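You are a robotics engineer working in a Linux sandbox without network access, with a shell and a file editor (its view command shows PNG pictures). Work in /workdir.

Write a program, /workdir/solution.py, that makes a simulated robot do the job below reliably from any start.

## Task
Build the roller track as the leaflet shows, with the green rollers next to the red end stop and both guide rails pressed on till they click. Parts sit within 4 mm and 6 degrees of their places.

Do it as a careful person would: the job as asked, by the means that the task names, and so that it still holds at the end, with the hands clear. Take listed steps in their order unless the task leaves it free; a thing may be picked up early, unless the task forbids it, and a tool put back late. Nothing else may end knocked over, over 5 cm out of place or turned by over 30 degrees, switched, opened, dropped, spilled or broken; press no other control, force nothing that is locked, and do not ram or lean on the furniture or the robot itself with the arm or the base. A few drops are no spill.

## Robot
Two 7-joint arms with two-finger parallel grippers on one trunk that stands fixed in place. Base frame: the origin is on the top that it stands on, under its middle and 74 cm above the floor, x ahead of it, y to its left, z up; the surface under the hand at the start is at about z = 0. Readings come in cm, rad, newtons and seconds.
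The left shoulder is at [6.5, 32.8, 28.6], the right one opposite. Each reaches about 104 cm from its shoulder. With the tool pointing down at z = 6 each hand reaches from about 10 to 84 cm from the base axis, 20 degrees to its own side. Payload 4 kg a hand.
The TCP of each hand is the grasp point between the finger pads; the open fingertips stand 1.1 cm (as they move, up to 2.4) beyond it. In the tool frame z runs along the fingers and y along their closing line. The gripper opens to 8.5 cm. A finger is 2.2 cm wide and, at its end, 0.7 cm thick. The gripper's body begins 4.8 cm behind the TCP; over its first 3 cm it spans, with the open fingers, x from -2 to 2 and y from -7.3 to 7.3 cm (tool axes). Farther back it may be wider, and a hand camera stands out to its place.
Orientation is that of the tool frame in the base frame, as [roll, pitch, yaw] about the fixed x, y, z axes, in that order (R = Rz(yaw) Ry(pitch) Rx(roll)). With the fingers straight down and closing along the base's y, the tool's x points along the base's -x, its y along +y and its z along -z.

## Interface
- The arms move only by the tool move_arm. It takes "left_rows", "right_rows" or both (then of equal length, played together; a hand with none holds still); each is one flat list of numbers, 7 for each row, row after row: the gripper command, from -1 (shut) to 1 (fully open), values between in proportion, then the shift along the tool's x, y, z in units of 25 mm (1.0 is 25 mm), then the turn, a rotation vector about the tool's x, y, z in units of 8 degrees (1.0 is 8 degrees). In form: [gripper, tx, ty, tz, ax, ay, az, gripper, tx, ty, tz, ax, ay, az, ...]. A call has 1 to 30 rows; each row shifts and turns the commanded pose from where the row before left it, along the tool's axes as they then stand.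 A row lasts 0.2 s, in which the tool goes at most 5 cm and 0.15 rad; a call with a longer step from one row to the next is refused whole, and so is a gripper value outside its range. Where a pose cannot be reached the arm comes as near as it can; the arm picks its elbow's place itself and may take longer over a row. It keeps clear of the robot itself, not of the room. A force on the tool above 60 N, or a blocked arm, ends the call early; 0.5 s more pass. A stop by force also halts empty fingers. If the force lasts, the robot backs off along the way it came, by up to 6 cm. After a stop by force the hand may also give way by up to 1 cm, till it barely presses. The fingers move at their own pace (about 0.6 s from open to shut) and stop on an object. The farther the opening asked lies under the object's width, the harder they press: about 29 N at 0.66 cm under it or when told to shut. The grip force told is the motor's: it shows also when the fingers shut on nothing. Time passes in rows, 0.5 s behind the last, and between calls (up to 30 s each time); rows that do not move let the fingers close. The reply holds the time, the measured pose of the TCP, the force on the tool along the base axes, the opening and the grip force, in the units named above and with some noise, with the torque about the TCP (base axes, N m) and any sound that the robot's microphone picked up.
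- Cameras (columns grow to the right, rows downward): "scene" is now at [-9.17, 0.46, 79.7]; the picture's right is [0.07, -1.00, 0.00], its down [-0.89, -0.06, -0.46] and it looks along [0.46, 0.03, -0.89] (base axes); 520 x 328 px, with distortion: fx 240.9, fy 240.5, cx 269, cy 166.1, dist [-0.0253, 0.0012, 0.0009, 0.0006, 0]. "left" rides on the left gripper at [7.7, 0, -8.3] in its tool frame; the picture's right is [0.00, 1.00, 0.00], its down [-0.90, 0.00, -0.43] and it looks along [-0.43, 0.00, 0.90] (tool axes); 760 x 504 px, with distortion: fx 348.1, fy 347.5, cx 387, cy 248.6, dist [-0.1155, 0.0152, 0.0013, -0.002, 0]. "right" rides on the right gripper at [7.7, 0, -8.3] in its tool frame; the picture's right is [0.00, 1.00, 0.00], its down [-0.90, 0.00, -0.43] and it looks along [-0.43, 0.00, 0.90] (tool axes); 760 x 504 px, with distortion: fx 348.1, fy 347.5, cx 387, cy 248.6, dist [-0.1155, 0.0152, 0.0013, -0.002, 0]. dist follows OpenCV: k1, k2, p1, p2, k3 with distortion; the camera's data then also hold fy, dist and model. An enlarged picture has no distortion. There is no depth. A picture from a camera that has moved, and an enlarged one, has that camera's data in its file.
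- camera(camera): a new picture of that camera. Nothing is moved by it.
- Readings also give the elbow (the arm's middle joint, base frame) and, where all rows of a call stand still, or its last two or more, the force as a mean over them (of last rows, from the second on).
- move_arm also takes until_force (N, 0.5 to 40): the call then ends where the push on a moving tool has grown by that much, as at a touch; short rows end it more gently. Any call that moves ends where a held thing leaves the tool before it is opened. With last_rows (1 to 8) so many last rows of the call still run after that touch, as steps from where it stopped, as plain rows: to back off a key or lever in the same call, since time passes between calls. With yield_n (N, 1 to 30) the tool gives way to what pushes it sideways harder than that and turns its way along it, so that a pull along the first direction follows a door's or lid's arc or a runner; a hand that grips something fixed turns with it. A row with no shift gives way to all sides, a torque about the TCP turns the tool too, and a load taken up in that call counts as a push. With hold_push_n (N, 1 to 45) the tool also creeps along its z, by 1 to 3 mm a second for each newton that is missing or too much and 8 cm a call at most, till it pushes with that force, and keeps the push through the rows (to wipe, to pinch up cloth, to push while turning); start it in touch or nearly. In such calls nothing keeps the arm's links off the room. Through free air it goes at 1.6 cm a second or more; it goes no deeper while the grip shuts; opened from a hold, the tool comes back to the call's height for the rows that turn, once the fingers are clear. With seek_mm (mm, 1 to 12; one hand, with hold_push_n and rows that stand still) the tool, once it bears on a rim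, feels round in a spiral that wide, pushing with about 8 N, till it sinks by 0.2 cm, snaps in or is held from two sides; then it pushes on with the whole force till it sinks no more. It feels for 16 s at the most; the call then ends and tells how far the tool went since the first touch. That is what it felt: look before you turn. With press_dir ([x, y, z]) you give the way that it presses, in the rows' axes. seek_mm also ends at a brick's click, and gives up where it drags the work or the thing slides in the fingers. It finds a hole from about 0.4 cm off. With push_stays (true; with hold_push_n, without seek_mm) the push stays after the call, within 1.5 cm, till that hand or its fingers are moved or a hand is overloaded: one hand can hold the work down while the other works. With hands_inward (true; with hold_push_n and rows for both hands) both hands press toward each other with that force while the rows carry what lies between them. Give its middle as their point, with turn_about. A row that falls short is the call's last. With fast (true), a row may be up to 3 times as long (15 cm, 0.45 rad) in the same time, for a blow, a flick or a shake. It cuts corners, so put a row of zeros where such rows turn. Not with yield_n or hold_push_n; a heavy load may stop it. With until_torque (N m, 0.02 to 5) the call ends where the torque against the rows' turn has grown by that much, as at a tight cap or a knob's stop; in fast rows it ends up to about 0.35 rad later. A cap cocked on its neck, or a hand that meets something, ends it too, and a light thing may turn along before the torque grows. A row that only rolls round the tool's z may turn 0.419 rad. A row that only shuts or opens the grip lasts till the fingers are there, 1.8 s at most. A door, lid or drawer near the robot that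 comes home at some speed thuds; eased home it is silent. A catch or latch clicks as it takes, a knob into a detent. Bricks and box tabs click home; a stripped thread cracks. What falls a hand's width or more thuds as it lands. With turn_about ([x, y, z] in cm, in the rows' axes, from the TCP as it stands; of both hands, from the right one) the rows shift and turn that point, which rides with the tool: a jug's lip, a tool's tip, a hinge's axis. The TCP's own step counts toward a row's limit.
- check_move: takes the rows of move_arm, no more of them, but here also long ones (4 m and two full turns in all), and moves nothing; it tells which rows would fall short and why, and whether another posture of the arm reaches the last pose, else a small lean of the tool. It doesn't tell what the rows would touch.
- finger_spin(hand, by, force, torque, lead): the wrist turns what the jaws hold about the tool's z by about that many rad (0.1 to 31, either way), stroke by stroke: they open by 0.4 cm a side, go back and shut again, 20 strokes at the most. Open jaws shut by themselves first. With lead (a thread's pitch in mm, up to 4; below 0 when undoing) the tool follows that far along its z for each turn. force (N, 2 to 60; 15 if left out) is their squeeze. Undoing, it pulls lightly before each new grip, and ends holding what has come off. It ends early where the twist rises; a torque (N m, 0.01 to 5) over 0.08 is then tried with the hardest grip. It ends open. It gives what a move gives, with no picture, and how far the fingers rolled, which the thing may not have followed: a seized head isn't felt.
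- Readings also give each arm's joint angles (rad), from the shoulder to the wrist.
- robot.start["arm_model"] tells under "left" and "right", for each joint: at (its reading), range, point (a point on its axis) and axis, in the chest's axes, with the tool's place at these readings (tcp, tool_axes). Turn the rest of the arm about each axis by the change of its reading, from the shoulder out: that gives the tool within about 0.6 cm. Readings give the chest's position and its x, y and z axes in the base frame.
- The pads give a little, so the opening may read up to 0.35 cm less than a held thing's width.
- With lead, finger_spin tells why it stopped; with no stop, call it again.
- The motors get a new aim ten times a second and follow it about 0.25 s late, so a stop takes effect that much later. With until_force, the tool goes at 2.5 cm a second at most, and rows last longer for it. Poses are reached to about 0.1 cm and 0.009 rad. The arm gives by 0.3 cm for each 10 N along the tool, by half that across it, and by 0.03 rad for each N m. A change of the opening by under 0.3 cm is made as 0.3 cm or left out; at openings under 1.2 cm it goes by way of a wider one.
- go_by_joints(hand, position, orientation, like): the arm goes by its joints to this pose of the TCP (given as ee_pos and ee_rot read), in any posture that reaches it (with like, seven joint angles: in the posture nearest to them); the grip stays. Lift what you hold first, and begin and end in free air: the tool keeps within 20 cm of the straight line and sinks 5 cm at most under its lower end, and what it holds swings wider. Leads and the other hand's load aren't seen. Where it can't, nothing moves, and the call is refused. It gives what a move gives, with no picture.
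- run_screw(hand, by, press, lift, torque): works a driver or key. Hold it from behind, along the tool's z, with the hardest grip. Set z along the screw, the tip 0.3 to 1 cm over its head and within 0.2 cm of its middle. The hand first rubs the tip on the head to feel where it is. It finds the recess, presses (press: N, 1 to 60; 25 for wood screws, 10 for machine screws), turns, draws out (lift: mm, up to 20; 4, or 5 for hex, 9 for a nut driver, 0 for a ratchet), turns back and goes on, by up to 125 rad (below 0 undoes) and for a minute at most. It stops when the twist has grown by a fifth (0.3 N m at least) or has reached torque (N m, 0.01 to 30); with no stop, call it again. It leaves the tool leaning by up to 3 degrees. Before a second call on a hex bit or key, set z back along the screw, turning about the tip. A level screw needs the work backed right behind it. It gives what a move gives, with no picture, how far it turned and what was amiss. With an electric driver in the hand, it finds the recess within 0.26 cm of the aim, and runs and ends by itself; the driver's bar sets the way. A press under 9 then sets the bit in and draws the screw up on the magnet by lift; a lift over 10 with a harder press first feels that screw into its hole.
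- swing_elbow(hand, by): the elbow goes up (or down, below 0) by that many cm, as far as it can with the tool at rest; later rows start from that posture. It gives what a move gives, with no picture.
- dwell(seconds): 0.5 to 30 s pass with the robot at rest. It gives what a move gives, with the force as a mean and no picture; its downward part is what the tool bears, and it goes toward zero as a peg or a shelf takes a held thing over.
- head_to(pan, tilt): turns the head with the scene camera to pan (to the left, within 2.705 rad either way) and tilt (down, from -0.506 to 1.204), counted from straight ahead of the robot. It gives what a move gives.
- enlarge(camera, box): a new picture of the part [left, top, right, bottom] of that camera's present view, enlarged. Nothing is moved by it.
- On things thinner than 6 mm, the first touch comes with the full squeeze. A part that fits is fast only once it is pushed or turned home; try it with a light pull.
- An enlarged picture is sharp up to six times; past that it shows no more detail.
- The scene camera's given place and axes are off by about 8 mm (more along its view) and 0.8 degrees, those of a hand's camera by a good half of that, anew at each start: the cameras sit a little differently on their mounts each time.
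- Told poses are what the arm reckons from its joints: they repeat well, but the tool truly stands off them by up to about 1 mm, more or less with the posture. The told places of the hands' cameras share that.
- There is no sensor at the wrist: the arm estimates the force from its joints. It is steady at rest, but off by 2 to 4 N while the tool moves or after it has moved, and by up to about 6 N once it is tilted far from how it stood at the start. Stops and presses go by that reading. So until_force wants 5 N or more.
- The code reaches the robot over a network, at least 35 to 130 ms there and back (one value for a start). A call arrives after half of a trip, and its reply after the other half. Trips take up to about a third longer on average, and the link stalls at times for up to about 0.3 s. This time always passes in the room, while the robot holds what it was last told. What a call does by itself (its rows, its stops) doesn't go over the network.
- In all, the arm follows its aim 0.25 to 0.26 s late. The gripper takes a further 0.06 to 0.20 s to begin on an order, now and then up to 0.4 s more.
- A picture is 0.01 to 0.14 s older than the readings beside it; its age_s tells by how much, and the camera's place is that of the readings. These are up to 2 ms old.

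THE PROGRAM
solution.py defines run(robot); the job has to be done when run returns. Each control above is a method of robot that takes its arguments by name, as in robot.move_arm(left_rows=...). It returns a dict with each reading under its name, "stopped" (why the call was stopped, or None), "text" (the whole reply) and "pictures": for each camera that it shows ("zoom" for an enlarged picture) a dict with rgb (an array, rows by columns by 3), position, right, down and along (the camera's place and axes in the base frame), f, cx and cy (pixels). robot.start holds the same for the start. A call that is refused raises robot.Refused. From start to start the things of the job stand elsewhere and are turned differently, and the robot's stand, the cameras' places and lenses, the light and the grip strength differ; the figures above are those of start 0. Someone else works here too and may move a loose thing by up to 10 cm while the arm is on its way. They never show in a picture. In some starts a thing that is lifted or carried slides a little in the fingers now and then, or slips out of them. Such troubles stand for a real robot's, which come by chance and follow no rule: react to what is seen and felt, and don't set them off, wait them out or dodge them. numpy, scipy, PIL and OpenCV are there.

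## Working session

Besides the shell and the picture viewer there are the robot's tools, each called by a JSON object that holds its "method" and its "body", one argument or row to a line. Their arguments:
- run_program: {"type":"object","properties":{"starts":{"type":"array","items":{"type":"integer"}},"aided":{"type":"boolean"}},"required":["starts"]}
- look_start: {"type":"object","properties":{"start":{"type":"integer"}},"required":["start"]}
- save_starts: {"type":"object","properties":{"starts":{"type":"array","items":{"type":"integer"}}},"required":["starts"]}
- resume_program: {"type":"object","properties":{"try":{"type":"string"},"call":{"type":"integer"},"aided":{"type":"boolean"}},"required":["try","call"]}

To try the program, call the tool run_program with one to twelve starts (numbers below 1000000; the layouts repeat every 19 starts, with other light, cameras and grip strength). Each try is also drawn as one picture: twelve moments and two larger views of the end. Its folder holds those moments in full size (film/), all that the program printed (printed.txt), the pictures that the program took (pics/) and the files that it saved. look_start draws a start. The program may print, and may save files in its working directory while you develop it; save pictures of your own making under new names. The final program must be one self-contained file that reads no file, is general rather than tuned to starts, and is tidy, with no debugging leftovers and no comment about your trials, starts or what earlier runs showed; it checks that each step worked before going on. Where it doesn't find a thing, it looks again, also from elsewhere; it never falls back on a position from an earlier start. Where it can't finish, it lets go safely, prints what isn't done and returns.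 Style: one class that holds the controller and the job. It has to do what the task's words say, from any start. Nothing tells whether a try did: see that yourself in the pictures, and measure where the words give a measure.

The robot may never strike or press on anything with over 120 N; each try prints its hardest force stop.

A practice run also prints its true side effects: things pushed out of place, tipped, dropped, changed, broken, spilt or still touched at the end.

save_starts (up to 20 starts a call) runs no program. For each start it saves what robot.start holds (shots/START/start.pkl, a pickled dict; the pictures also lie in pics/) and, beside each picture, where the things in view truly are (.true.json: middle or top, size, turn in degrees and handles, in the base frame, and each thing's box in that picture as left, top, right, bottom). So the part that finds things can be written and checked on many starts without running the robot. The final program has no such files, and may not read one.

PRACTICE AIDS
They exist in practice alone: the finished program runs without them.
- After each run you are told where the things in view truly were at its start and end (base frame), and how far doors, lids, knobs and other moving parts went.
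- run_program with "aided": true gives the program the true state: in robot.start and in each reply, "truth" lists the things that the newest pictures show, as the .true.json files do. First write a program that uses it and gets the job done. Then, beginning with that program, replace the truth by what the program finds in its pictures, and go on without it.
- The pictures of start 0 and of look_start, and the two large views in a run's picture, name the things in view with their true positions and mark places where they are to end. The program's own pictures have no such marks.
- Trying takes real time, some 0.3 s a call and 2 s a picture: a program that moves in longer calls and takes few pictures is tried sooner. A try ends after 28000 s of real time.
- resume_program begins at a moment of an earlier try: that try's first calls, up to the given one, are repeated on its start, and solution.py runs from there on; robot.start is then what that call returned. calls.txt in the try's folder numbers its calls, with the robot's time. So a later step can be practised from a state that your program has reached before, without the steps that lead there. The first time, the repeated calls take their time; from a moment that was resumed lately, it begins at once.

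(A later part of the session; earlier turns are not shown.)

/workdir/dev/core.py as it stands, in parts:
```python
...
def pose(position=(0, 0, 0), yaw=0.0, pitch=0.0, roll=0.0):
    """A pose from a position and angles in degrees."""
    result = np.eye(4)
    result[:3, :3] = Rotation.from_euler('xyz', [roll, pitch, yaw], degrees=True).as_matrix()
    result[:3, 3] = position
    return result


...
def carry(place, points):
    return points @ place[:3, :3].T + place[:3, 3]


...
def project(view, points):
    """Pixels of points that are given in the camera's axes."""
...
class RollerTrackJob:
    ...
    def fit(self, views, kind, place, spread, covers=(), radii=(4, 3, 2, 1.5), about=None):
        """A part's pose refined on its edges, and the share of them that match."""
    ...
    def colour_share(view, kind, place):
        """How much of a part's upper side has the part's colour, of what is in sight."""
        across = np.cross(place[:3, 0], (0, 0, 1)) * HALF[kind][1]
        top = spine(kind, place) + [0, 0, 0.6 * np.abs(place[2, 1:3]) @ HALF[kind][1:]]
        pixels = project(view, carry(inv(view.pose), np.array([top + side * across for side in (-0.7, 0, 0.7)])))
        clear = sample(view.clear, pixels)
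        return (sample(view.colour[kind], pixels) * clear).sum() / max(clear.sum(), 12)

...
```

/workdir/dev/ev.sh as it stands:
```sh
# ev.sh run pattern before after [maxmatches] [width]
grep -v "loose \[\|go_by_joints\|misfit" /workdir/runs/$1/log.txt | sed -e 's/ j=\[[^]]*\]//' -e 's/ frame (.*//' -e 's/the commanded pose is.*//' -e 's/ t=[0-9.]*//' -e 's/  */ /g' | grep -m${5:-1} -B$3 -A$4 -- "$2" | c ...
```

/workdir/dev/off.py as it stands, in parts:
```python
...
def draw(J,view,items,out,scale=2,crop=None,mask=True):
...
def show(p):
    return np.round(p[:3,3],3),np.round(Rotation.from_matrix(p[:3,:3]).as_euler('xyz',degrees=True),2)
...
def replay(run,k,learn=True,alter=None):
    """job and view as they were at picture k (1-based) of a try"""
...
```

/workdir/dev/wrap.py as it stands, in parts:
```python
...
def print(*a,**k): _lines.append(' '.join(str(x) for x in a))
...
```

```bash
cd /workdir; for s in 107 103 108 104; do echo "=== $s"; awk '/^STEP 6/{p=1} p' runs/042_start$s/log.txt | grep -E "DROP|take|TRUTH (end stop|guide)|Setback|NUDGE" | cut -c1-150 | awk '!(/TRUTH/ && $0 ~ /, (8|9|1[0-9]|20)\.[0-9]\) /)' | uniq | head -50; done
```

```text
=== 107
  take right stop (26.55 34.94 3.69 | -0.1 0.0 -90.0) grip (0.00 0.00 2.70 | 0.0 22.0 0.0) open 3.2 cost -2.8  
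  DROP stop (26.13 34.75 13.13 | 11.2 26.5 -85.6) foot [26.5 35.   7.9]
Setback: forced stop
      TRUTH end stop (30.2, 35.3, 2.6) 0 78 (1.2, 4.0)
  take left stop (30.15 35.35 2.34 | -90.3 1.2 -91.6) grip (-3.70 -1.50 0.00 | 90.0 -0.0 -15.0) open 6.4 cost 31.4 SIDE 
Setback: the end stop is not where it was
=== 103
  take right stop (26.55 29.93 3.58 | 0.1 0.0 -89.7) grip (0.00 0.00 2.70 | 0.0 22.0 0.0) open 3.2 cost -2.8  
  DROP stop (26.90 29.79 13.04 | -10.7 20.1 -93.7) foot [26.3 29.9  7.9]
Setback: forced stop
      TRUTH end stop (22.5, 29.9, 2.1) 99.0 90 (1.2, 3.0)
  take right stop (22.56 29.78 2.06 | 89.9 -0.6 -92.1) grip (-3.70 1.50 0.00 | -90.0 0.0 0.0) open 6.4 cost 55.3 SIDE 
  take right stop (32.53 -4.28 3.64 | -0.1 -0.3 0.6) grip (0.00 0.00 2.70 | 0.0 22.0 0.0) open 3.2 cost -2.7  
      TRUTH end stop (32.6, -4.3, 3.7) -90.0 0 (1.2, 6.2)
  DROP stop (25.99 29.76 13.01 | 11.2 21.2 -86.4) foot [26.5 29.8  7.8]
Setback: forced stop
      TRUTH end stop (29.9, 29.9, 2.6) 180.0 79 (1.2, 3.9)
  take right stop (29.85 29.82 2.86 | 88.9 1.0 90.1) grip (-3.70 1.50 0.00 | -90.0 0.0 0.0) open 6.4 cost 28.0 SIDE 
Setback: the end stop is not where it was
=== 108
  take right stop (26.46 35.03 3.78 | -0.1 -0.0 -90.2) grip (0.00 0.00 2.70 | 0.0 22.0 0.0) open 3.2 cost -2.7  
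  DROP stop (27.01 35.06 13.20 | -10.6 18.3 -93.9) foot [26.6 34.9  7.9]
Setback: forced stop
      TRUTH end stop (22.7, 35.2, 2.1) 151.0 90 (1.2, 3.0)
  take left stop (22.64 35.24 2.11 | 89.9 -0.2 -94.5) grip (-3.70 1.50 0.00 | -90.0 0.0 30.0) open 6.4 cost 34.8 SIDE ASIDE
  take right stop (24.35 1.02 2.12 | 90.1 0.2 -0.0) grip (-3.70 1.50 0.00 | -90.0 0.0 0.0) open 6.4 cost 27.3 SIDE 
      TRUTH end stop (24.3, 1.0, 2.1) 98.0 90 (1.2, 3.0)
  take right stop (40.32 0.96 3.67 | 0.0 0.0 0.0) grip (0.00 0.00 2.70 | 0.0 22.0 0.0) open 3.2 cost -2.8  
      TRUTH end stop (40.4, 0.9, 3.7) -90.0 0 (1.2, 6.2)
  DROP stop (26.83 35.21 13.06 | -7.3 14.5 -92.7) foot [26.5 34.9  7.9]
Setback: forced stop
      TRUTH end stop (22.6, 34.6, 2.1) -12.0 90 (1.2, 3.0)
  take left stop (22.52 34.73 2.20 | 89.9 -0.8 -94.0) grip (-3.70 1.50 0.00 | -90.0 0.0 30.0) open 6.4 cost 34.8 SIDE ASIDE
  take right stop (24.32 1.03 2.13 | 90.0 0.1 -0.1) grip (-3.70 1.50 0.00 | -90.0 0.0 0.0) open 6.4 cost 27.2 SIDE 
      TRUTH end stop (24.3, 0.9, 2.1) -82.0 90 (1.2, 3.0)
  take right stop (40.33 0.94 3.68 | -0.2 0.0 -0.2) grip (0.00 0.00 2.70 | 0.0 22.0 0.0) open 3.2 cost -2.7  
      TRUTH end stop (40.3, 0.9, 3.7) 90.0 0 (1.2, 6.2)
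  DROP stop wall
Setback: forced stop
      TRUTH end stop (32.5, 4.3, 2.1) -90.0 90 (1.2, 3.0)
  take right stop (32.52 4.26 2.08 | 90.1 -0.3 -179.6) grip (-3.70 1.50 0.00 | -90.0 0.0 0.0) open 5.6 cost 60.9 SIDE 
      TRUTH end stop (32.5, 4.3, 2.1) -117.0 90 (1.2, 3.0)
  NUDGE
Setback: the fingers do not get round the end stop
      TRUTH end stop (34.4, 4.0, 2.1) -99.0 90 (1.2, 3.0)
  take left stop (34.47 4.02 2.12 | -89.6 -0.5 5.6) grip (-3.70 -1.50 0.00 | 90.0 0.0 -0.0) open 5.6 cost 62.1 SIDE 
  NUDGE
Setback: the fingers do not get round the end stop
      TRUTH end stop (28.7, -2.5, 2.1) -89.0 90 (1.2, 3.0)
  take right stop (28.69 -2.55 2.07 | 90.8 -0.2 2.3) grip (-3.70 1.50 0.00 | -90.0 0.0 0.0) open 6.4 cost 27.8 SIDE 
  take right stop (40.33 0.94 3.70 | 0.1 -0.0 -0.2) grip (0.00 0.00 2.70 | 0.0 22.0 0.0) open 3.2 cost -2.7  
      TRUTH end stop (40.3, 0.9, 3.7) 90.0 180 (1.2, 6.2)
      TRUTH end stop (46.7, 14.9, 6.7) 0 180 (4.2, 9.3)
  take right rail (33.50 -14.52 2.31 | 0.1 0.0 0.0) grip (-6.60 0.00 2.00 | 0.0 12.0 0.0) open 2.8 cost 1.3  
  DROP rail wall
Setback: forced rail
      TRUTH guide rail (32.4, 4.9, 1.9) 0 90 (1.2, 2.6)
  take right rail (33.52 -18.93 2.32 | 0.1 0.1 -0.0) grip (-6.60 0.00 2.00 | 0.0 12.0 0.0) open 2.8 cost 1.3  
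      TRUTH guide rail (32.5, 21.8, 6.9) 0 0 (5.7, 8.0)
  take left rail (32.46 4.89 1.89 | -90.1 0.0 0.0) grip (-7.30 -1.95 0.00 | 90.0 0.0 -0.0) open 2.8000000000000007 cost 61.9 SIDE 
  NUDGE
Setback: the fingers do not get round the guide rail
      TRUTH guide rail (34.5, 4.7, 1.9) 2.0 90 (1.2, 2.6)
  take right rail (34.51 4.64 1.89 | 89.9 0.2 1.7) grip (-7.30 1.95 0.00 | -90.0 0.0 0.0) open 2.8000000000000007 cost 57.9 SIDE 
  take right rail (32.55 -3.04 2.38 | -0.1 -0.0 -0.1) grip (-6.60 0.00 2.00 | 0.0 -0.0 0.0) open 2.8 cost -2.7  
      TRUTH guide rail (32.6, -3.1, 2.3) -180.0 180 (1.2, 3.4)
      TRUTH guide rail (32.4, 8.0, 6.7) -180.0 180 (5.6, 7.8)
  take right rail (32.36 8.09 6.77 | -0.1 -0.1 -0.0) grip (-6.60 0.00 2.00 | 0.0 -0.0 0.0) open 2.8 cost -47.7  
Setback: the guide rail did not click and has been turned over
  take right rail (32.57 0.91 2.25 | -0.0 0.0 -0.1) grip (-6.60 0.00 2.00 | 0.0 -0.0 0.0) open 2.8 cost -2.8  
=== 104
  take right stop (26.52 34.96 3.70 | -0.1 -0.0 -89.9) grip (0.00 0.00 2.70 | 0.0 22.0 0.0) open 3.2 cost -2.8  
  DROP stop (26.70 34.59 13.15 | -5.9 27.7 -92.6) foot [26.5 34.9  7.9]
Setback: forced stop
      TRUTH end stop (26.1, 35.5, 3.7) -2.0 0 (1.2, 6.2)
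  take right stop (26.10 35.49 3.70 | -0.1 -0.0 -91.6) grip (0.00 0.00 2.70 | 0.0 22.0 0.0) open 3.2 cost -2.7  
  DROP stop (26.81 35.11 13.07 | -7.8 16.6 -92.9) foot [26.5 34.8  7.9]
Setback: forced stop
      TRUTH end stop (22.6, 34.9, 2.1) 168.0 90 (1.2, 3.0)
  take left stop (22.56 34.87 2.07 | 90.0 -0.2 -93.4) grip (-3.70 1.50 0.00 | -90.0 0.0 30.0) open 6.4 cost 34.7 SIDE ASIDE
  take right stop (24.53 0.81 2.10 | 90.0 -0.2 0.4) grip (-3.70 1.50 0.00 | -90.0 0.0 0.0) open 6.4 cost 27.2 SIDE 
      TRUTH end stop (24.5, 0.8, 2.1) 98.0 90 (1.2, 3.0)
  take right stop (40.54 0.94 3.65 | 0.0 -0.2 0.3) grip (0.00 0.00 2.70 | 0.0 22.0 0.0) open 3.2 cost -2.8  
      TRUTH end stop (40.5, 0.9, 3.7) -90.0 0 (1.2, 6.2)
  DROP stop wall
Setback: forced stop
      TRUTH end stop (32.5, 4.2, 2.1) -88.0 90 (1.2, 3.0)
  take right stop (32.42 4.17 2.05 | 89.6 -0.3 179.9) grip (-3.70 1.50 0.00 | -90.0 0.0 0.0) open 5.6 cost 61.0 SIDE 
      TRUTH end stop (32.5, 4.2, 2.1) 73.0 90 (1.2, 3.0)
  NUDGE
Setback: the fingers do not get round the end stop
      TRUTH end stop (34.4, 4.0, 2.1) 81.0 90 (1.2, 3.0)
  take left stop (34.42 3.96 2.09 | -89.7 0.6 4.9) grip (-3.70 -1.50 0.00 | 90.0 0.0 -0.0) open 6.4 cost 61.4 SIDE 
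  NUDGE
Setback: the fingers do not get round the end stop
      TRUTH end stop (36.5, 3.9, 2.1) 78.0 90 (1.2, 3.0)
  take left stop (36.45 3.87 2.11 | -90.1 0.3 9.4) grip (-3.70 -1.50 0.00 | 90.0 0.0 -0.0) open 5.6 cost 58.8 SIDE 
      TRUTH end stop (36.5, 3.9, 2.1) 84.0 90 (1.2, 3.0)
  NUDGE
Setback: the fingers do not get round the end stop
      TRUTH end stop (38.6, 3.7, 2.1) 74.0 90 (1.2, 3.0)
  take left stop (38.56 3.65 2.07 | -90.1 0.1 11.9) grip (-3.70 -1.50 0.00 | 90.0 0.0 -0.0) open 6.4 cost 56.2 SIDE 
  NUDGE
Setback: the fingers do not get round the end stop
      TRUTH end stop (40.1, 3.2, 2.1) -170.0 90 (1.2, 3.0)
  take left stop (40.09 3.15 2.10 | -89.4 0.3 16.4) grip (-3.70 -1.50 0.00 | 90.0 0.0 -0.0) open 6.4 cost 27.6 SIDE 
  take right stop (32.47 0.88 3.67 | 0.1 -0.0 0.1) grip (0.00 0.00 2.70 | 0.0 22.0 0.0) open 3.2 cost -2.7  
      TRUTH end stop (32.5, 1.0, 3.7) 90.0 0 (1.2, 6.2)
      TRUTH end stop (46.8, 14.9, 6.7) 0 0 (4.2, 9.3)
  take right rail (33.45 -14.46 2.29 | 0.1 0.0 -0.1) grip (-6.60 0.00 2.00 | 0.0 12.0 0.0) open 2.8 cost 1.3  
  DROP rail wall
Setback: forced rail
      TRUTH guide rail (32.4, 4.8, 1.9) 0 90 (1.2, 2.6)
  take right rail (33.47 -18.87 2.29 | 0.1 0.1 -0.1) grip (-6.60 0.00 2.00 | 0.0 12.0 0.0) open 2.8 cost 1.3  
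      TRUTH guide rail (32.5, 21.8, 6.8) 0 0 (5.7, 7.9)
  take right rail (32.37 4.64 1.87 | 100.7 0.2 179.9) grip (-7.30 1.95 0.00 | -90.0 0.0 0.0) open 2.8000000000000007 cost 69.2 SIDE 
  NUDGE
Setback: the fingers do not get round the guide rail
      TRUTH guide rail (34.4, 4.6, 1.9) 2.0 90 (1.2, 2.6)
  take right rail (34.30 4.56 1.87 | 89.8 0.1 1.7) grip (-7.30 1.95 0.00 | -90.0 0.0 0.0) open 2.8000000000000007 cost 58.9 SIDE 
  take right rail (32.76 -3.15 2.26 | -0.0 -0.1 0.3) grip (-6.60 0.00 2.00 | 0.0 -0.0 0.0) open 2.8 cost -2.8  
```

```bash
cd /workdir && for s in 107 103; do sh dev/ev.sh 042_start$s "end stop is not where" 22 26 1 130 | grep -E "PIC|stop|SURV" | head -24; echo; done
```

```text
STEP 6 stop t 441.7
 take right stop (26.55 34.94 3.69 | -0.1 0.0 -90.0) grip (0.00 0.00 2.70 | 0.0 22.0 0.0) open 3.2 cost -2.8 
 [248] PIC 73 right (26.58 34.88 13.86 | -0.0 22.0 -89.8)
 [252] PIC 74 right (26.56 34.96 6.44 | -0.0 22.0 -89.8)
 TRUTH end stop (26.5, 35.0, 10.4) 0 0 (7.8, 12.9)
 [255] PIC 75 right (26.54 34.96 13.11 | -0.0 21.9 -89.8)
 DROP stop (26.13 34.75 13.13 | 11.2 26.5 -85.6) foot [26.5 35. 7.9]
Setback: forced stop
STEP 6 stop t 459.6
 SURVEY (np.float64(34.75),) {'fallen': 'stop'}
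 TRUTH end stop (30.2, 35.3, 2.6) 0 78 (1.2, 4.0)
 [269] PIC 76 left (26.99 31.75 20.96 | -0.1 0.1 89.8)
 [271] PIC 77 left (38.96 37.80 20.97 | 0.0 0.1 89.9)
 stop (30.15 35.35 2.34 | 90.3 -1.2 88.4) share 0.67 col 1.00 ok
 take left stop (30.15 35.35 2.34 | -90.3 1.2 -91.6) grip (-3.70 -1.50 0.00 | 90.0 -0.0 -15.0) open 6.4 cost 31.4 SIDE 
 [276] PIC 78 left (30.22 38.83 11.39 | -0.5 -13.8 -91.6)
 stop (30.13 35.12 2.24 | -90.3 1.2 -91.8) share 0.33 col 0.27 NO
Setback: the end stop is not where it was
STEP 6 stop t 520.3
 SURVEY (np.float64(38.83),) {'fallen': 'stop'}
 [281] PIC 79 left (26.97 35.86 21.01 | 0.0 -0.1 90.1)
 [283] PIC 80 left (39.01 41.83 20.96 | 0.2 0.0 90.1)
 stop (51.96 58.16 7.36 | 86.1 31.7 64.8) share 0.58 col 0.00 NO
 stop (51.43 56.92 8.42 | 85.7 31.9 64.9) share 0.53 col 0.00 NO

 TRUTH end stop (32.6, -4.3, 3.7) -90.0 0 (1.2, 6.2)
 [297] PIC 69 right (32.45 -4.26 13.85 | 0.0 21.8 0.7)
 [300] PIC 70 right (32.57 -4.27 6.39 | 0.0 21.8 0.7)
 TRUTH end stop (32.6, -4.3, 10.5) -90.0 1 (8.0, 13.0)
 [303] PIC 71 right (32.54 -4.37 13.16 | 0.0 21.7 0.6)
 DROP stop (25.99 29.76 13.01 | 11.2 21.2 -86.4) foot [26.5 29.8 7.8]
Setback: forced stop
STEP 6 stop t 536.5
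 SURVEY (np.float64(29.76),) {'fallen': 'stop'}
 TRUTH end stop (29.9, 29.9, 2.6) 180.0 79 (1.2, 3.9)
 [319] PIC 72 left (26.98 26.76 20.98 | -0.1 -0.1 90.0)
 [321] PIC 73 left (39.03 32.84 20.92 | 0.0 0.0 90.0)
 stop (29.85 29.82 2.86 | 88.9 1.0 90.1) share 0.61 col 1.00 ok
 take right stop (29.85 29.82 2.86 | 88.9 1.0 90.1) grip (-3.70 1.50 0.00 | -90.0 0.0 0.0) open 6.4 cost 28.0 SIDE 
 [330] PIC 74 right (29.68 26.28 11.90 | -0.9 1.3 90.0)
 stop (29.77 29.75 2.78 | 88.9 1.0 90.6) share 0.68 col 1.00 ok
 [333] PIC 75 right (29.79 26.10 4.29 | -0.9 1.3 90.5)
 stop (29.81 29.82 2.62 | 88.9 1.0 91.0) share 0.49 col 1.00 NO
Setback: the end stop is not where it was
STEP 6 stop t 611.9
 SURVEY (np.float64(26.1),) {'fallen': 'stop'}
 [343] PIC 76 left (26.93 23.08 20.97 | -0.2 -0.1 90.0)
 [345] PIC 77 left (39.00 29.13 21.00 | 0.0 0.0 90.0)
 stop (51.82 44.68 5.14 | 89.8 -27.6 94.8) share 0.54 col 0.00 NO
```

```bash
cd /workdir/dev && cat > t55.py <<'E'
from off import *
out=[]
for run,ks,(x,y,z) in (('042_start107',(76,77,78),(30.2,35.3,2.6)),('042_start103',(72,73,74,75),(29.9,29.9,2.6))):
    for k in ks:
        J,v=replay(run,k)
        p=pose((x,y,z),90,0,78)
        q,sh=J.fit([v],'stop',p,(0.3,0.3,0.1,0.01,0.01,0.02))
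        print(run,k,show(q),round(sh,2),round(J.colour_share(v,'stop',q),2))
        c=project(v,carry(inv(v.pose),p[:3,3])).astype(int)
        x0=int(np.clip(c[0]-120,0,520)); y0=int(np.clip(c[1]-120,0,264))
        draw(J,v,[('stop',q)],'o.png',scale=2,crop=(x0,y0,x0+240,y0+240)); out.append(cv2.imread('o.png'))
out.append(out[0]*0)
cv2.imwrite('o.png',np.vstack([np.hstack(out[:4]),np.hstack(out[4:])]))
E
OMP_NUM_THREADS=1 python3 t55.py
```

```text
042_start107 76 (array([30.239, 35.287,  2.641]), array([78.22, -0.24, 88.29])) 1.0 1.0
042_start107 77 (array([30.212, 35.27 ,  2.607]), array([78.64, -0.14, 88.39])) 0.87 1.0
042_start107 78 (array([30.225, 35.27 ,  2.529]), array([78.89, -0.2 , 88.1 ])) 0.93 0.25
042_start103 72 (array([29.996, 29.902,  2.653]), array([ 7.836e+01, -4.000e-02,  9.017e+01])) 0.85 1.0
042_start103 73 (array([30.032, 29.827,  2.568]), array([78.67, -0.11, 90.17])) 0.96 1.0
042_start103 74 (array([29.816, 29.8  ,  2.591]), array([79.05,  0.3 , 90.46])) 0.81 1.0
042_start103 75 (array([29.819, 29.861,  2.576]), array([78.35, -0.54, 90.34])) 1.0 1.0
```

View /workdir/dev/o.png

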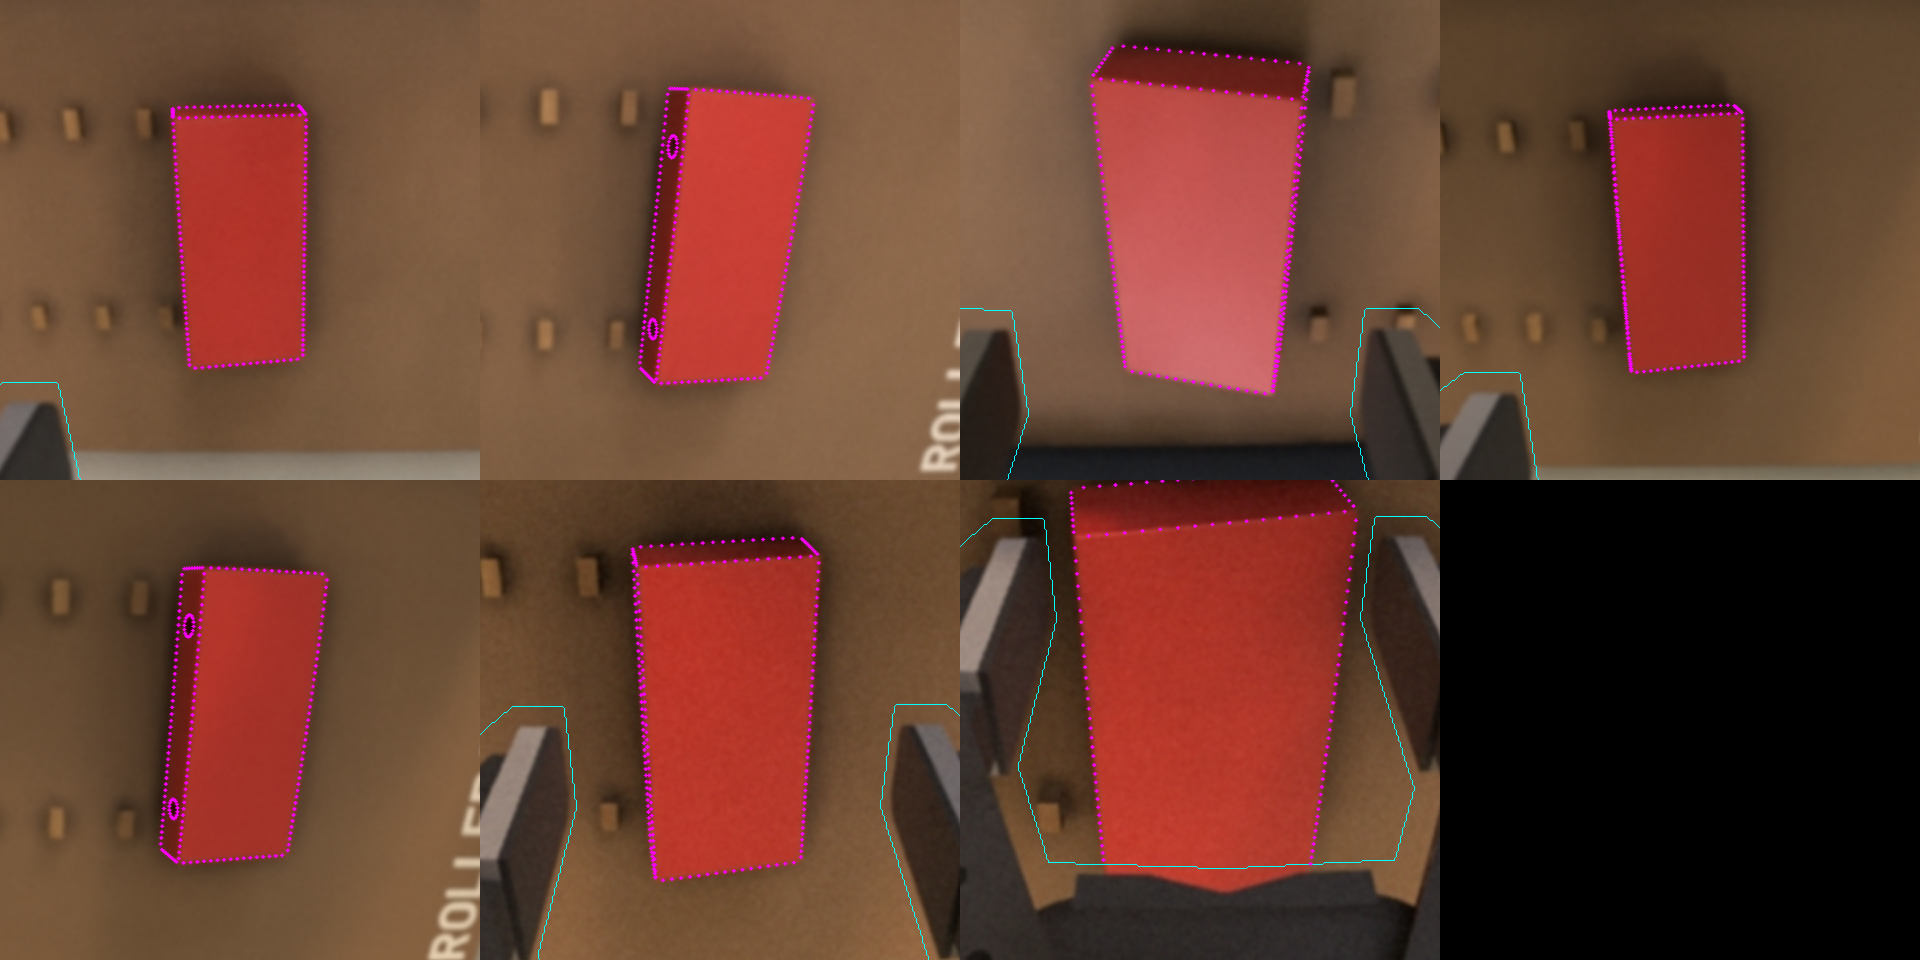

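```bash
cd /workdir; ls dev | head -100; wc -l dev/core.py; sed -n 1,420p dev/core.py
```

```text
base.py
cases.py
col.py
core.py
core_v1.py
core_v2.py
core_v3.py
core_v4.py
core_v5.py
core_v6.py
core_v7.py
core_v8.py
drop1.py
drop2.py
drop3.py
drop4.py
e40.py
e41.py
e42.py
e43.py
e44.py
e45.py
e46.py
e47.py
e48.py
ed1.py
ed2.py
ed3.py
ed4.py
ed5.py
ed6.py
edlib.py
ev.sh
exp_nudge.py
fitgeo.py
geo.py
m107.png
mk.sh
model.py
mont.py
o.png
o1.txt
o2.txt
off.py
pl.sh
t1.py
t10.py
t11.py
t12.py
t13.py
t14.py
t15.py
t16.py
t17.py
t18.py
t19.py
t2.py
t20.py
t21.py
t22.py
t23.py
t24.py
t25.py
t26.py
t27.py
t28.py
t29.py
t3.py
t30.py
t31.py
t32.py
t33.py
t34.py
t35.py
t36.py
t37.py
t38.py
t39.py
t4.py
t40.py
t41.py
t42.py
t43.py
t44.py
t5.py
t50.py
t51.py
t52.py
t53.py
t54.py
t55.py
t6.py
t7.py
t8.py
t9.py
vis.py
wrap.py
1360 dev/core.py
"""Builds the roller track: steel rollers, green rollers, end stop, guide rails.

Lengths are in cm. A pose is a 4 x 4 matrix. A part's own axes are x along its
length, y across it and z along its holes, with the origin in its middle; the
frame's origin is under its middle, with x toward the end stop.
"""
import itertools
import re
from functools import partial
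from types import SimpleNamespace

import cv2
import numpy as np
from numpy.linalg import inv, norm
from scipy.optimize import least_squares
from scipy.spatial.distance import cdist
from scipy.spatial.transform import Rotation

HANDS = ('left', 'right')
SIDE = {'left': 1, 'right': -1}
SHOULDER = np.array([6.3, 33.0, 28.6])
UPPER_ARM, FOREARM, HAND_LENGTH = 42.1, 31.4, 31.0
FULL_OPENING = 8.52
BOARD_THICKNESS = 1.2
TRANSIT = 15.0                  # an empty hand travels with its TCP at least this high
TOUCH = 7.0                     # N
LIKELY, CLEAR = 0.5, 0.75       # shares of a part's edges that match in the pictures
SCAN_BATCH = 100                # poses that are matched at once, to keep the memory small

HALF = {'steel': (6.02, 1.4, 1.4), 'green': (6.02, 1.4, 1.4), 'stop': (5.5, 0.9, 2.5),
        'rail': (15.3, 0.7, 1.1), 'frame': (15.5, 7.6, 2.2)}
NAME = {'steel': 'steel roller', 'green': 'green roller', 'stop': 'end stop', 'rail': 'guide rail'}
ROLLERS = ('steel', 'green')
HOLE_AT = {'stop': 3.5, 'rail': 13.8}
HOLE_RADIUS = {'stop': 0.388, 'rail': 0.356}
AXLE_END, AXLE_RADIUS, TIP_RADIUS, CAP_RADIUS, CHAMFER = 7.41, 0.395, 0.3, 1.15, 0.28
WALL_IN, BAR_IN, SLOT_FLOOR, WALL_TOP, PIN_TOP = 6.2, 13.05, 3.0, 4.4, 5.7
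SLOTS = 4.36 * (np.arange(6) - 2.5)
RAIL_AT, STOP_AT = 6.9, 14.3
AXLE_HEIGHT = 3.37

# Per kind: the TCP's places along the part, its height over the part's middle and the tool's leans
# in degrees, each with the first choice first; for a part that is upright and for one on its side.
ROLLER_GRIP = ((0, -1.5, -3, -4.6), 1.5, (0, 15, -15, 28))
GRIP = {'steel': ROLLER_GRIP, 'green': ROLLER_GRIP, 'stop': ((0, -1.5, -3), 2.7, (22, 30, 10, 0, -15)),
        'rail': ((-6.6, -5.4, -8, -9.5), 2.0, (0, 12, 24))}
SIDE_GRIP = {'stop': ((-3.7,), 1.5, (0, -15)), 'rail': ((-7.3, -9), 1.95, (0, 12, -12))}
# Places and leans that reach farther, but only serve to move a part to a better spot.
FAR_GRIPS = {'stop': ((0, 22), (2, 22), (0, 34), (-3.7, 22), (-3.7, -30)), 'rail': ((-6.6, 24), (-6.6, 34))}
TAKEOVER_AT = {'stop': -1.7, 'rail': -7.3}
MEETING = (35, 0, 20)           # where one hand passes a part to the other


def pose(position=(0, 0, 0), yaw=0.0, pitch=0.0, roll=0.0):
    """A pose from a position and angles in degrees."""
    result = np.eye(4)
    result[:3, :3] = Rotation.from_euler('xyz', [roll, pitch, yaw], degrees=True).as_matrix()
    result[:3, 3] = position
    return result


def twist(values):
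    """A pose from a shift and a rotation vector."""
    result = np.eye(4)
    result[:3, :3] = Rotation.from_rotvec(values[3:6]).as_matrix()
    result[:3, 3] = values[:3]
    return result


DOWN = pose(pitch=180)
ABOUT_FACE = pose(yaw=180)
EITHER_WAY = (np.eye(4), ABOUT_FACE)
# The stances: turns to axes whose z is up as the part lies. Each hand can stand a part up from one side.
UPRIGHT = np.eye(4)
ON_SIDE = {hand: pose(roll=90 * SIDE[hand]) for hand in HANDS}

# The leaflet's steps: the kind of part and its seat in the frame's axes.
STEPS = ([('steel', pose((x, 0, AXLE_HEIGHT), 90)) for x in SLOTS[:4]]
         + [('green', pose((x, 0, AXLE_HEIGHT), 90)) for x in SLOTS[4:]]
         + [('stop', pose((STOP_AT, 0, SLOT_FLOOR + HALF['stop'][2]), 90))]
         + [('rail', pose((0, y, WALL_TOP + HALF['rail'][2]))) for y in (RAIL_AT, -RAIL_AT)])
# How far above its seat a part first meets the frame or a pin.
ENTRY = {'steel': 2.6, 'green': 2.6, 'stop': PIN_TOP - SLOT_FLOOR, 'rail': PIN_TOP - WALL_TOP}


def raised(place, height):
    return pose((0, 0, height)) @ place


def carry(place, points):
    return points @ place[:3, :3].T + place[:3, 3]


def turn_between(a, b):
    """The rotation vector from a to b, in a's axes."""
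    return Rotation.from_matrix(a[:3, :3].T @ b[:3, :3]).as_rotvec()


def heading(place):
    """The yaw in degrees, told by the y axis, so that it holds for a leaning tool too."""
    return np.degrees(np.arctan2(-place[0, 1], place[1, 1]))


def lying(middle, direction, roll=0.0):
    """The pose of a part whose length runs in a direction."""
    x, y, z = direction / norm(direction)
    return pose(middle, np.degrees(np.arctan2(y, x)), -np.degrees(np.arcsin(z)), roll)


def levelled(place):
    return lying(place[:3, 3], place[:3, 0] * [1, 1, 0])


def toppled_from(foot, place):
    """A block's pose with z toward its top, which is above or, on its side, away from where its foot was."""
    away = (place[:3, 3] - foot) * [1, 1, 0]
    return place if place[:3, 2] @ (away + [0, 0, 2 * norm(away) + 0.01]) > 0 else place @ pose(roll=180)


def facing(place, eye):
    """A pose with the same origin and x axis, and its z axis as near as can be toward an eye."""
    along = place[:3, 0]
    across = np.cross(eye - place[:3, 3], along)
    across /= norm(across)
    result = place.copy()
    result[:3, :3] = np.array([along, across, np.cross(along, across)]).T
    return result


def twisted(place, about, values):
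    """A pose after a twist that is given in the axes of another pose."""
    return about @ twist(values) @ inv(about) @ place


def half_height(kind, place):
    """How far a part reaches above and below its middle."""
    if kind in ROLLERS:
        return abs(place[2, 0]) * HALF[kind][0] + norm(place[2, 1:3]) * HALF[kind][1]
    return np.abs(place[2, :3]) @ HALF[kind]


def width_of(kind, stance):
    return 2 * np.abs(stance[:3, 1]) @ HALF[kind]


def spine(kind, place):
    """Points along a part's long axis."""
    return carry(place, np.outer(np.linspace(-0.9, 0.9, 20), (HALF[kind][0], 0, 0)))


def wrap(angle, period=360):
    return (angle + period / 2) % period - period / 2


def other_than(hand):
    return HANDS[1 - HANDS.index(hand)]


def posture(hand, tool):
    """The joint angles, in degrees, that reach a pose of the tool with the elbow straight up."""
    wrist = tool[:3, 3] - HAND_LENGTH * tool[:3, 2] - SHOULDER * [1, SIDE[hand], 1]
    bend = np.arccos(np.clip((wrist @ wrist - UPPER_ARM ** 2 - FOREARM ** 2) / (2 * UPPER_ARM * FOREARM), -1, 1))
    stoop = (np.arctan2(norm(wrist[:2]), wrist[2])
             - np.arctan2(FOREARM * np.sin(bend), UPPER_ARM + FOREARM * np.cos(bend)))
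    bearing, stoop, bend = np.degrees([np.arctan2(wrist[1], wrist[0]), stoop, bend])
    from_forearm = inv(pose(yaw=bearing, pitch=stoop + bend)) @ tool @ ABOUT_FACE
    spin, nod, roll = Rotation.from_matrix(from_forearm[:3, :3]).as_euler('ZYZ', degrees=True)
    return np.array([-SIDE[hand] * bearing, stoop, 0, bend, SIDE[hand] * spin, nod, SIDE[hand] * roll])


def strain(hand, tool):
    """How awkward a pose of the tool is for an arm; over 100 where it is out of reach."""
    _, _, _, bend, spin, nod, roll = np.abs(posture(hand, tool))
    within_reach = 35 < bend < 142 and spin < 130 and 12 < nod < 102 and roll < 165
    camera_outward = max(tool[0, 0], 0) * ramp(tool[0, 3], 25, 45)
    from_other_arm = norm(tool[:2, 3] - HAND_LENGTH * tool[:2, 2] - SHOULDER[:2] * [1, -SIDE[hand]])
    return (100 * (not within_reach) + (roll / 100) ** 2 + 4 * ramp(bend, 130, 142) + 4 * ramp(-nod, -35, -12)
            + 30 * camera_outward + 30 * ramp(-from_other_arm, -17, -9))


def ramp(values, low, high):
    return np.clip((values - low) / (high - low), 0, 1)


def line(a, b, count):
    """Edge samples, as rows of point and direction, along a straight edge."""
    a, b = np.array(a, float), np.array(b, float)
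    share = (np.arange(count) + 0.8) / (count + 0.6)
    return np.hstack([a + share[:, None] * (b - a), np.tile((b - a) / norm(b - a), (count, 1))])


def circle(centre, radius, count, axis=2):
    """Edge samples round a circle that is square to one of the axes."""
    angle = np.arange(count) * 2 * np.pi / count
    u, v = np.eye(3)[(axis + 1) % 3], np.eye(3)[(axis + 2) % 3]
    cos, sin = np.cos(angle)[:, None], np.sin(angle)[:, None]
    return np.hstack([centre + radius * (cos * u + sin * v), cos * v - sin * u])


def flanks(a, b, radius, eye, count):
    """Edge samples along the two outlines of a cylinder, as seen from eye."""
    a, b = np.array(a, float), np.array(b, float)
    axis = (b - a) / norm(b - a)
    toward = eye - a - axis * ((eye - a) @ axis)
    sine = min(radius / norm(toward), 0.99)
    toward /= norm(toward)
    across = np.cross(axis, toward) * np.sqrt(1 - sine ** 2)
    shifts = (radius * (sine * toward + across), radius * (sine * toward - across))
    return np.vstack([line(a + shift, b + shift, count) for shift in shifts])


def solids(kind):
    """Boxes (low and high corner) that stand for a part where it hides something."""
    if kind != 'frame':
        return np.array([[np.negative(HALF[kind]), HALF[kind]]])
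    length, width = HALF['frame'][:2]
    boxes = [[(BAR_IN, -WALL_IN, 0), (length, WALL_IN, SLOT_FLOOR)],
             [(-length, WALL_IN, 0), (length, width, SLOT_FLOOR)]]
    for a, b in zip(np.r_[-length, SLOTS + 0.65], np.r_[SLOTS - 0.65, length]):
        boxes.append([(a, WALL_IN, SLOT_FLOOR), (b, width, WALL_TOP)])
    boxes = np.array(boxes)
    return np.sort(np.vstack([boxes, boxes * [-1, -1, 1]]), axis=1)


def inside(kind, place, points):
    """Which of the points lie in a part."""
    local = carry(inv(place), points)
    if kind in ROLLERS:
        radius = np.where(np.abs(local[:, 0]) < HALF[kind][0], HALF[kind][1], AXLE_RADIUS)
        return (np.abs(local[:, 0]) < AXLE_END) & (norm(local[:, 1:], axis=1) < radius)
    boxes = solids(kind)[:, None]
    return ((local > boxes[:, :, 0]) & (local < boxes[:, :, 1])).all(2).any(0)


def runs_through(kind, place, things):
    """Whether a part at a place would run through one of the things, given as (kind, pose)."""
    return any(inside(other, where, spine(kind, place)).sum() > 3 for other, where in things)


def hidden(eye, points, boxes):
    """Which of the points lie behind one of the boxes."""
    rays = points - eye
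    length = norm(rays, axis=1, keepdims=True)
    rays = rays / length + 1e-9
    reach = (boxes[None] - eye) / rays[:, None, None]
    enter, leave = reach.min(2).max(2), reach.max(2).min(2)
    return (np.minimum(leave, length) - np.maximum(enter, 0) > 0.06).any(1)


def frame_edges(eye):
    length, width = HALF['frame'][:2]
    edges = []
    for s in (-1, 1):
        edges += [line((-12.5, s * WALL_IN, 0), (12.5, s * WALL_IN, 0), 16),
                  line((-12, s * width, 0), (12, s * width, 0), 16)]
        for a, b in zip(np.r_[-length, SLOTS + 0.6], np.r_[SLOTS - 0.6, length]):
            edges += [line((a, s * y, WALL_TOP), (b, s * y, WALL_TOP), 5) for y in (WALL_IN, width)]
        for x in (-length, length):
            edges.append(line((x, s * WALL_IN, WALL_TOP), (x, s * width, WALL_TOP), 4))
        for x, sign in itertools.product(SLOTS, (-1, 1)):
            rim = x + sign * (0.45 if sign * (eye[0] - x) > 0 else 0.6)
            top = WALL_TOP - (0.2 if sign * (eye[0] - x) > 0 else 0.02)
            edges.append(line((rim, s * WALL_IN, top), (rim, s * width, top), 2))
        for x, z in itertools.product((BAR_IN, length), (0, SLOT_FLOOR)):
            edges.append(line((s * x, -WALL_IN, z), (s * x, WALL_IN, z), 12))
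        for x, y, foot in ((HOLE_AT['rail'], RAIL_AT, WALL_TOP), (-HOLE_AT['rail'], RAIL_AT, WALL_TOP),
                           (STOP_AT, HOLE_AT['stop'], SLOT_FLOOR)):
            edges += [flanks((x, s * y, foot + 0.3), (x, s * y, PIN_TOP - 0.3), 0.28, eye, 4),
                      circle((x, s * y, PIN_TOP - 0.05), 0.2, 8)]
    edges = np.vstack(edges)
    return edges[~hidden(eye, edges[:, :3], solids('frame'))]


def roller_edges(eye):
    length, radius = HALF['steel'][:2]
    edges = [flanks((0.8 - length, 0, 0), (length - 0.8, 0, 0), radius, eye, 22)]
    for s in (-1, 1):
        cap = (length, CAP_RADIUS) if s * eye[0] > length - 3 else (length - CHAMFER, radius - 0.02)
        tip_side = -1 if s * eye[0] > AXLE_END else 1
        for x, size, count, side in ((*cap, 32, 1), (AXLE_END, TIP_RADIUS, 14, tip_side)):
            rim = circle((s * x, 0, 0), size, count, axis=0)
            edges.append(rim[side * rim[:, 1:3] @ eye[1:] > 0.3 * size * norm(eye[1:])])
        edges.append(flanks((s * (length + 0.1), 0, 0), (s * (AXLE_END - 0.1), 0, 0), AXLE_RADIUS, eye, 5))
    edges = np.vstack(edges)
    body = np.array([[(-length, -1.25, -1.25), (length, 1.25, 1.25)]])
    return edges[~((np.abs(edges[:, 0]) > length + 0.01) & hidden(eye, edges[:, :3], body))]


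def block_edges(kind, eye):
    x, y, z = HALF[kind]
    edges = []
    for a, b in itertools.product((-1, 1), repeat=2):
        edges += [line((-x, a * y, b * z), (x, a * y, b * z), int(20 + 4 * x)),
                  line((a * x, -y, b * z), (a * x, y, b * z), 8),
                  line((a * x, b * y, -z), (a * x, b * y, z), 16 if abs(eye[1]) > abs(eye[2]) else 5)]
    edges = np.vstack(edges)
    edges = [edges[~hidden(eye, edges[:, :3], np.array([[(-x, -y, -z), (x, y, z)]]))]]
    if abs(eye[2]) > z + 2:
        edges += [circle((s * HOLE_AT[kind], 0, np.sign(eye[2]) * z), HOLE_RADIUS[kind], 16) for s in (-1, 1)]
    return np.vstack(edges)


def edges_of(kind, eye):
    """The edges that a part shows to an eye, in the part's axes."""
    if kind == 'frame':
        return frame_edges(eye)
    return roller_edges(eye) if kind in ROLLERS else block_edges(kind, eye)


def fingertip(opening):
    """How far the fingertips stand beyond the TCP."""
    return np.sqrt(5.7 ** 2 - (opening / 2 - 0.49) ** 2) - 3.24


def gripper_hulls(opening):
    """Convex point sets, in the tool's axes, that cover the gripper."""
    y, tip = opening / 2, fingertip(opening)
    knuckle = tip - 4.35
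    outlines = ((1.2, [(y - 0.05, tip + 0.1), (y + 0.9, tip + 0.1), (y + 1.9, knuckle + 1.8),
                       (y + 1.9, knuckle), (y - 0.05, knuckle)]),
                (2.0, [(y + 0.15, knuckle + 0.6), (y + 3.3, knuckle + 0.4), (y + 5.5, -6.0),
                       (0.6 + y / 4, -6.0)]),
                (2.0, [(0, -5.5), (4, -5.5), (4, -7.0), (0, -7.0)]))
    return [np.array([(sx * x, sy * b, c) for sx in (-1, 1) for b, c in outline])
            for x, outline in outlines for sy in (-1, 1)]


def gripper_points(opening):
    """Points, in the tool's axes, on the fingers, their linkage and the camera."""
    y, tip = opening / 2, fingertip(opening)
    outline = [(y + thickness, tip - back) for back, outer in ((0, 0.85), (1.2, 1.2), (2.5, 1.8), (4, 3.3))
               for thickness in (0, outer)] + [(y + 5.3, -6)]
    fingers = [(x, side * b, c) for x in (-1.2, 0, 1.2) for side in (-1, 1) for b, c in outline]
    return np.array(fingers + list(itertools.product((6, 10), (-4, 0, 4), (-7,))))


def project(view, points):
    """Pixels of points that are given in the camera's axes."""
    depth = np.maximum(points[..., 2], 1e-3)
    x, y = points[..., 0] / depth, points[..., 1] / depth
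    square = np.minimum(x * x + y * y, 4.0)
    k1, k2, p1, p2, k3 = view.dist
    gain = 1 + square * (k1 + square * (k2 + square * k3))
    bent = np.stack([x * gain + 2 * p1 * x * y + p2 * (square + 2 * x * x),
                     y * gain + 2 * p2 * x * y + p1 * (square + 2 * y * y)], -1)
    return np.clip(bent * view.focal + view.centre, -1e4, 1e4)


def sample(image, pixels):
    """An image's values at a grid of pixels; zero outside of it."""
    pixels = pixels.astype(np.float32)
    return cv2.remap(image, pixels[..., 0], pixels[..., 1], cv2.INTER_LINEAR)


def tones(image):
    """Per pixel, the logarithms of red to green, of blue to green and of green itself."""
    red, green, blue = np.moveaxis(np.log(image + 8), -1, 0)
    return np.stack([red - green, blue - green, green], -1)


def coolness(tone):
    return 0.76 * tone[..., 1] - 0.65 * tone[..., 0]


def typical(samples, tone):
    """The middle tone of those samples whose hue is near that of a tone."""
    near = norm(samples[..., :2] - tone[:2], axis=-1) < 0.09
    return np.median(np.vstack([samples[near], [tone] * 300]), axis=0)


def colour_maps(tone, board):
    """How much each pixel looks like each kind of part, judged against the board's tone."""
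    a, b, brightness = np.moveaxis(tone - board, -1, 0)
    cool = coolness(tone - board)
    green = ramp(-a - b, 0.4, 0.65) * ramp(-a, 0.25, 0.45)
    blue = ramp(cool, 0.38, 0.52) * ramp(b, 0.15, 0.3)
    yellow = ramp(-a - b, 0.2, 0.35) * ramp(a, -0.45, -0.35) * ramp(-b, 0, 0.1)
    bleached = ramp(tone[..., 2], 5.4, 5.5) * ramp(-tone[..., 1], 0.08, 0.2) * (1 - green)
    maps = {'stop': ramp(a, 0.42, 0.62), 'green': green, 'frame': blue, 'rail': np.maximum(yellow, bleached),
            'steel': ramp(cool, 0.08, 0.2) * (1 - green) * (1 - blue * ramp(-brightness, -0.4, 0))}
    return {kind: values.astype(np.float32) for kind, values in maps.items()}


def edge_field(image):
    """Per pixel, twice the angle of the colour gradient, as a vector that is long at an edge."""
    gx = cv2.Sobel(image, cv2.CV_32F, 1, 0) / 8
    gy = cv2.Sobel(image, cv2.CV_32F, 0, 1) / 8
    field = np.dstack([(gx * gx - gy * gy).sum(2), 2 * (gx * gy).sum(2)])
    field = cv2.GaussianBlur(field, (0, 0), 0.8)
    return cv2.GaussianBlur(field / (norm(field, axis=2, keepdims=True) + 25), (0, 0), 1.2)


def find_edges(image, pixels, normals, radius):
    """Per pixel, the shift along its normal to the likeliest edge, and that edge's strength."""
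    steps = np.arange(-radius - 1.5, radius + 1.51, 0.5)
    across = pixels[:, None] + steps[None, :, None] * normals[:, None]
    along = (normals[:, ::-1] * [1, -1])[:, None]
    profile = sum(sample(image, across + shift * along) for shift in (-1.5, 0, 1.5)) / 3
    slope = norm(profile[:, 2:] - profile[:, :-2], axis=2)
    inner = slope[:, 1:-1]
    peak = (inner >= slope[:, :-2]) & (inner > slope[:, 2:])
    merit = peak * np.sqrt(inner) * np.exp(-0.5 * (steps[2:-2] / (0.8 * radius)) ** 2)
    best, row = merit.argmax(1), np.arange(len(pixels))
    before, top, after = (slope[row, best + k] for k in range(3))
    fine = 0.25 * np.clip((before - after) / np.minimum(before - 2 * top + after, -1e-6), -1, 1)
    return steps[best + 2] + fine, top * peak.any(1)


class RollerTrackJob:
    """The controller of the two arms and their cameras, and the job that it does."""

    def __init__(self, robot):
        self.robot = robot
        self.state = robot.start
        self.heard = []
        self.aim = {hand: self.tool(hand) for hand in HANDS}
        self.opening = {hand: FULL_OPENING for hand in HANDS}
        self.told_mount = {hand: inv(self.tool(hand)) @ self.camera_pose(robot.start['pictures'][hand])
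                           for hand in HANDS}
        self.mount = dict(self.told_mount)
```

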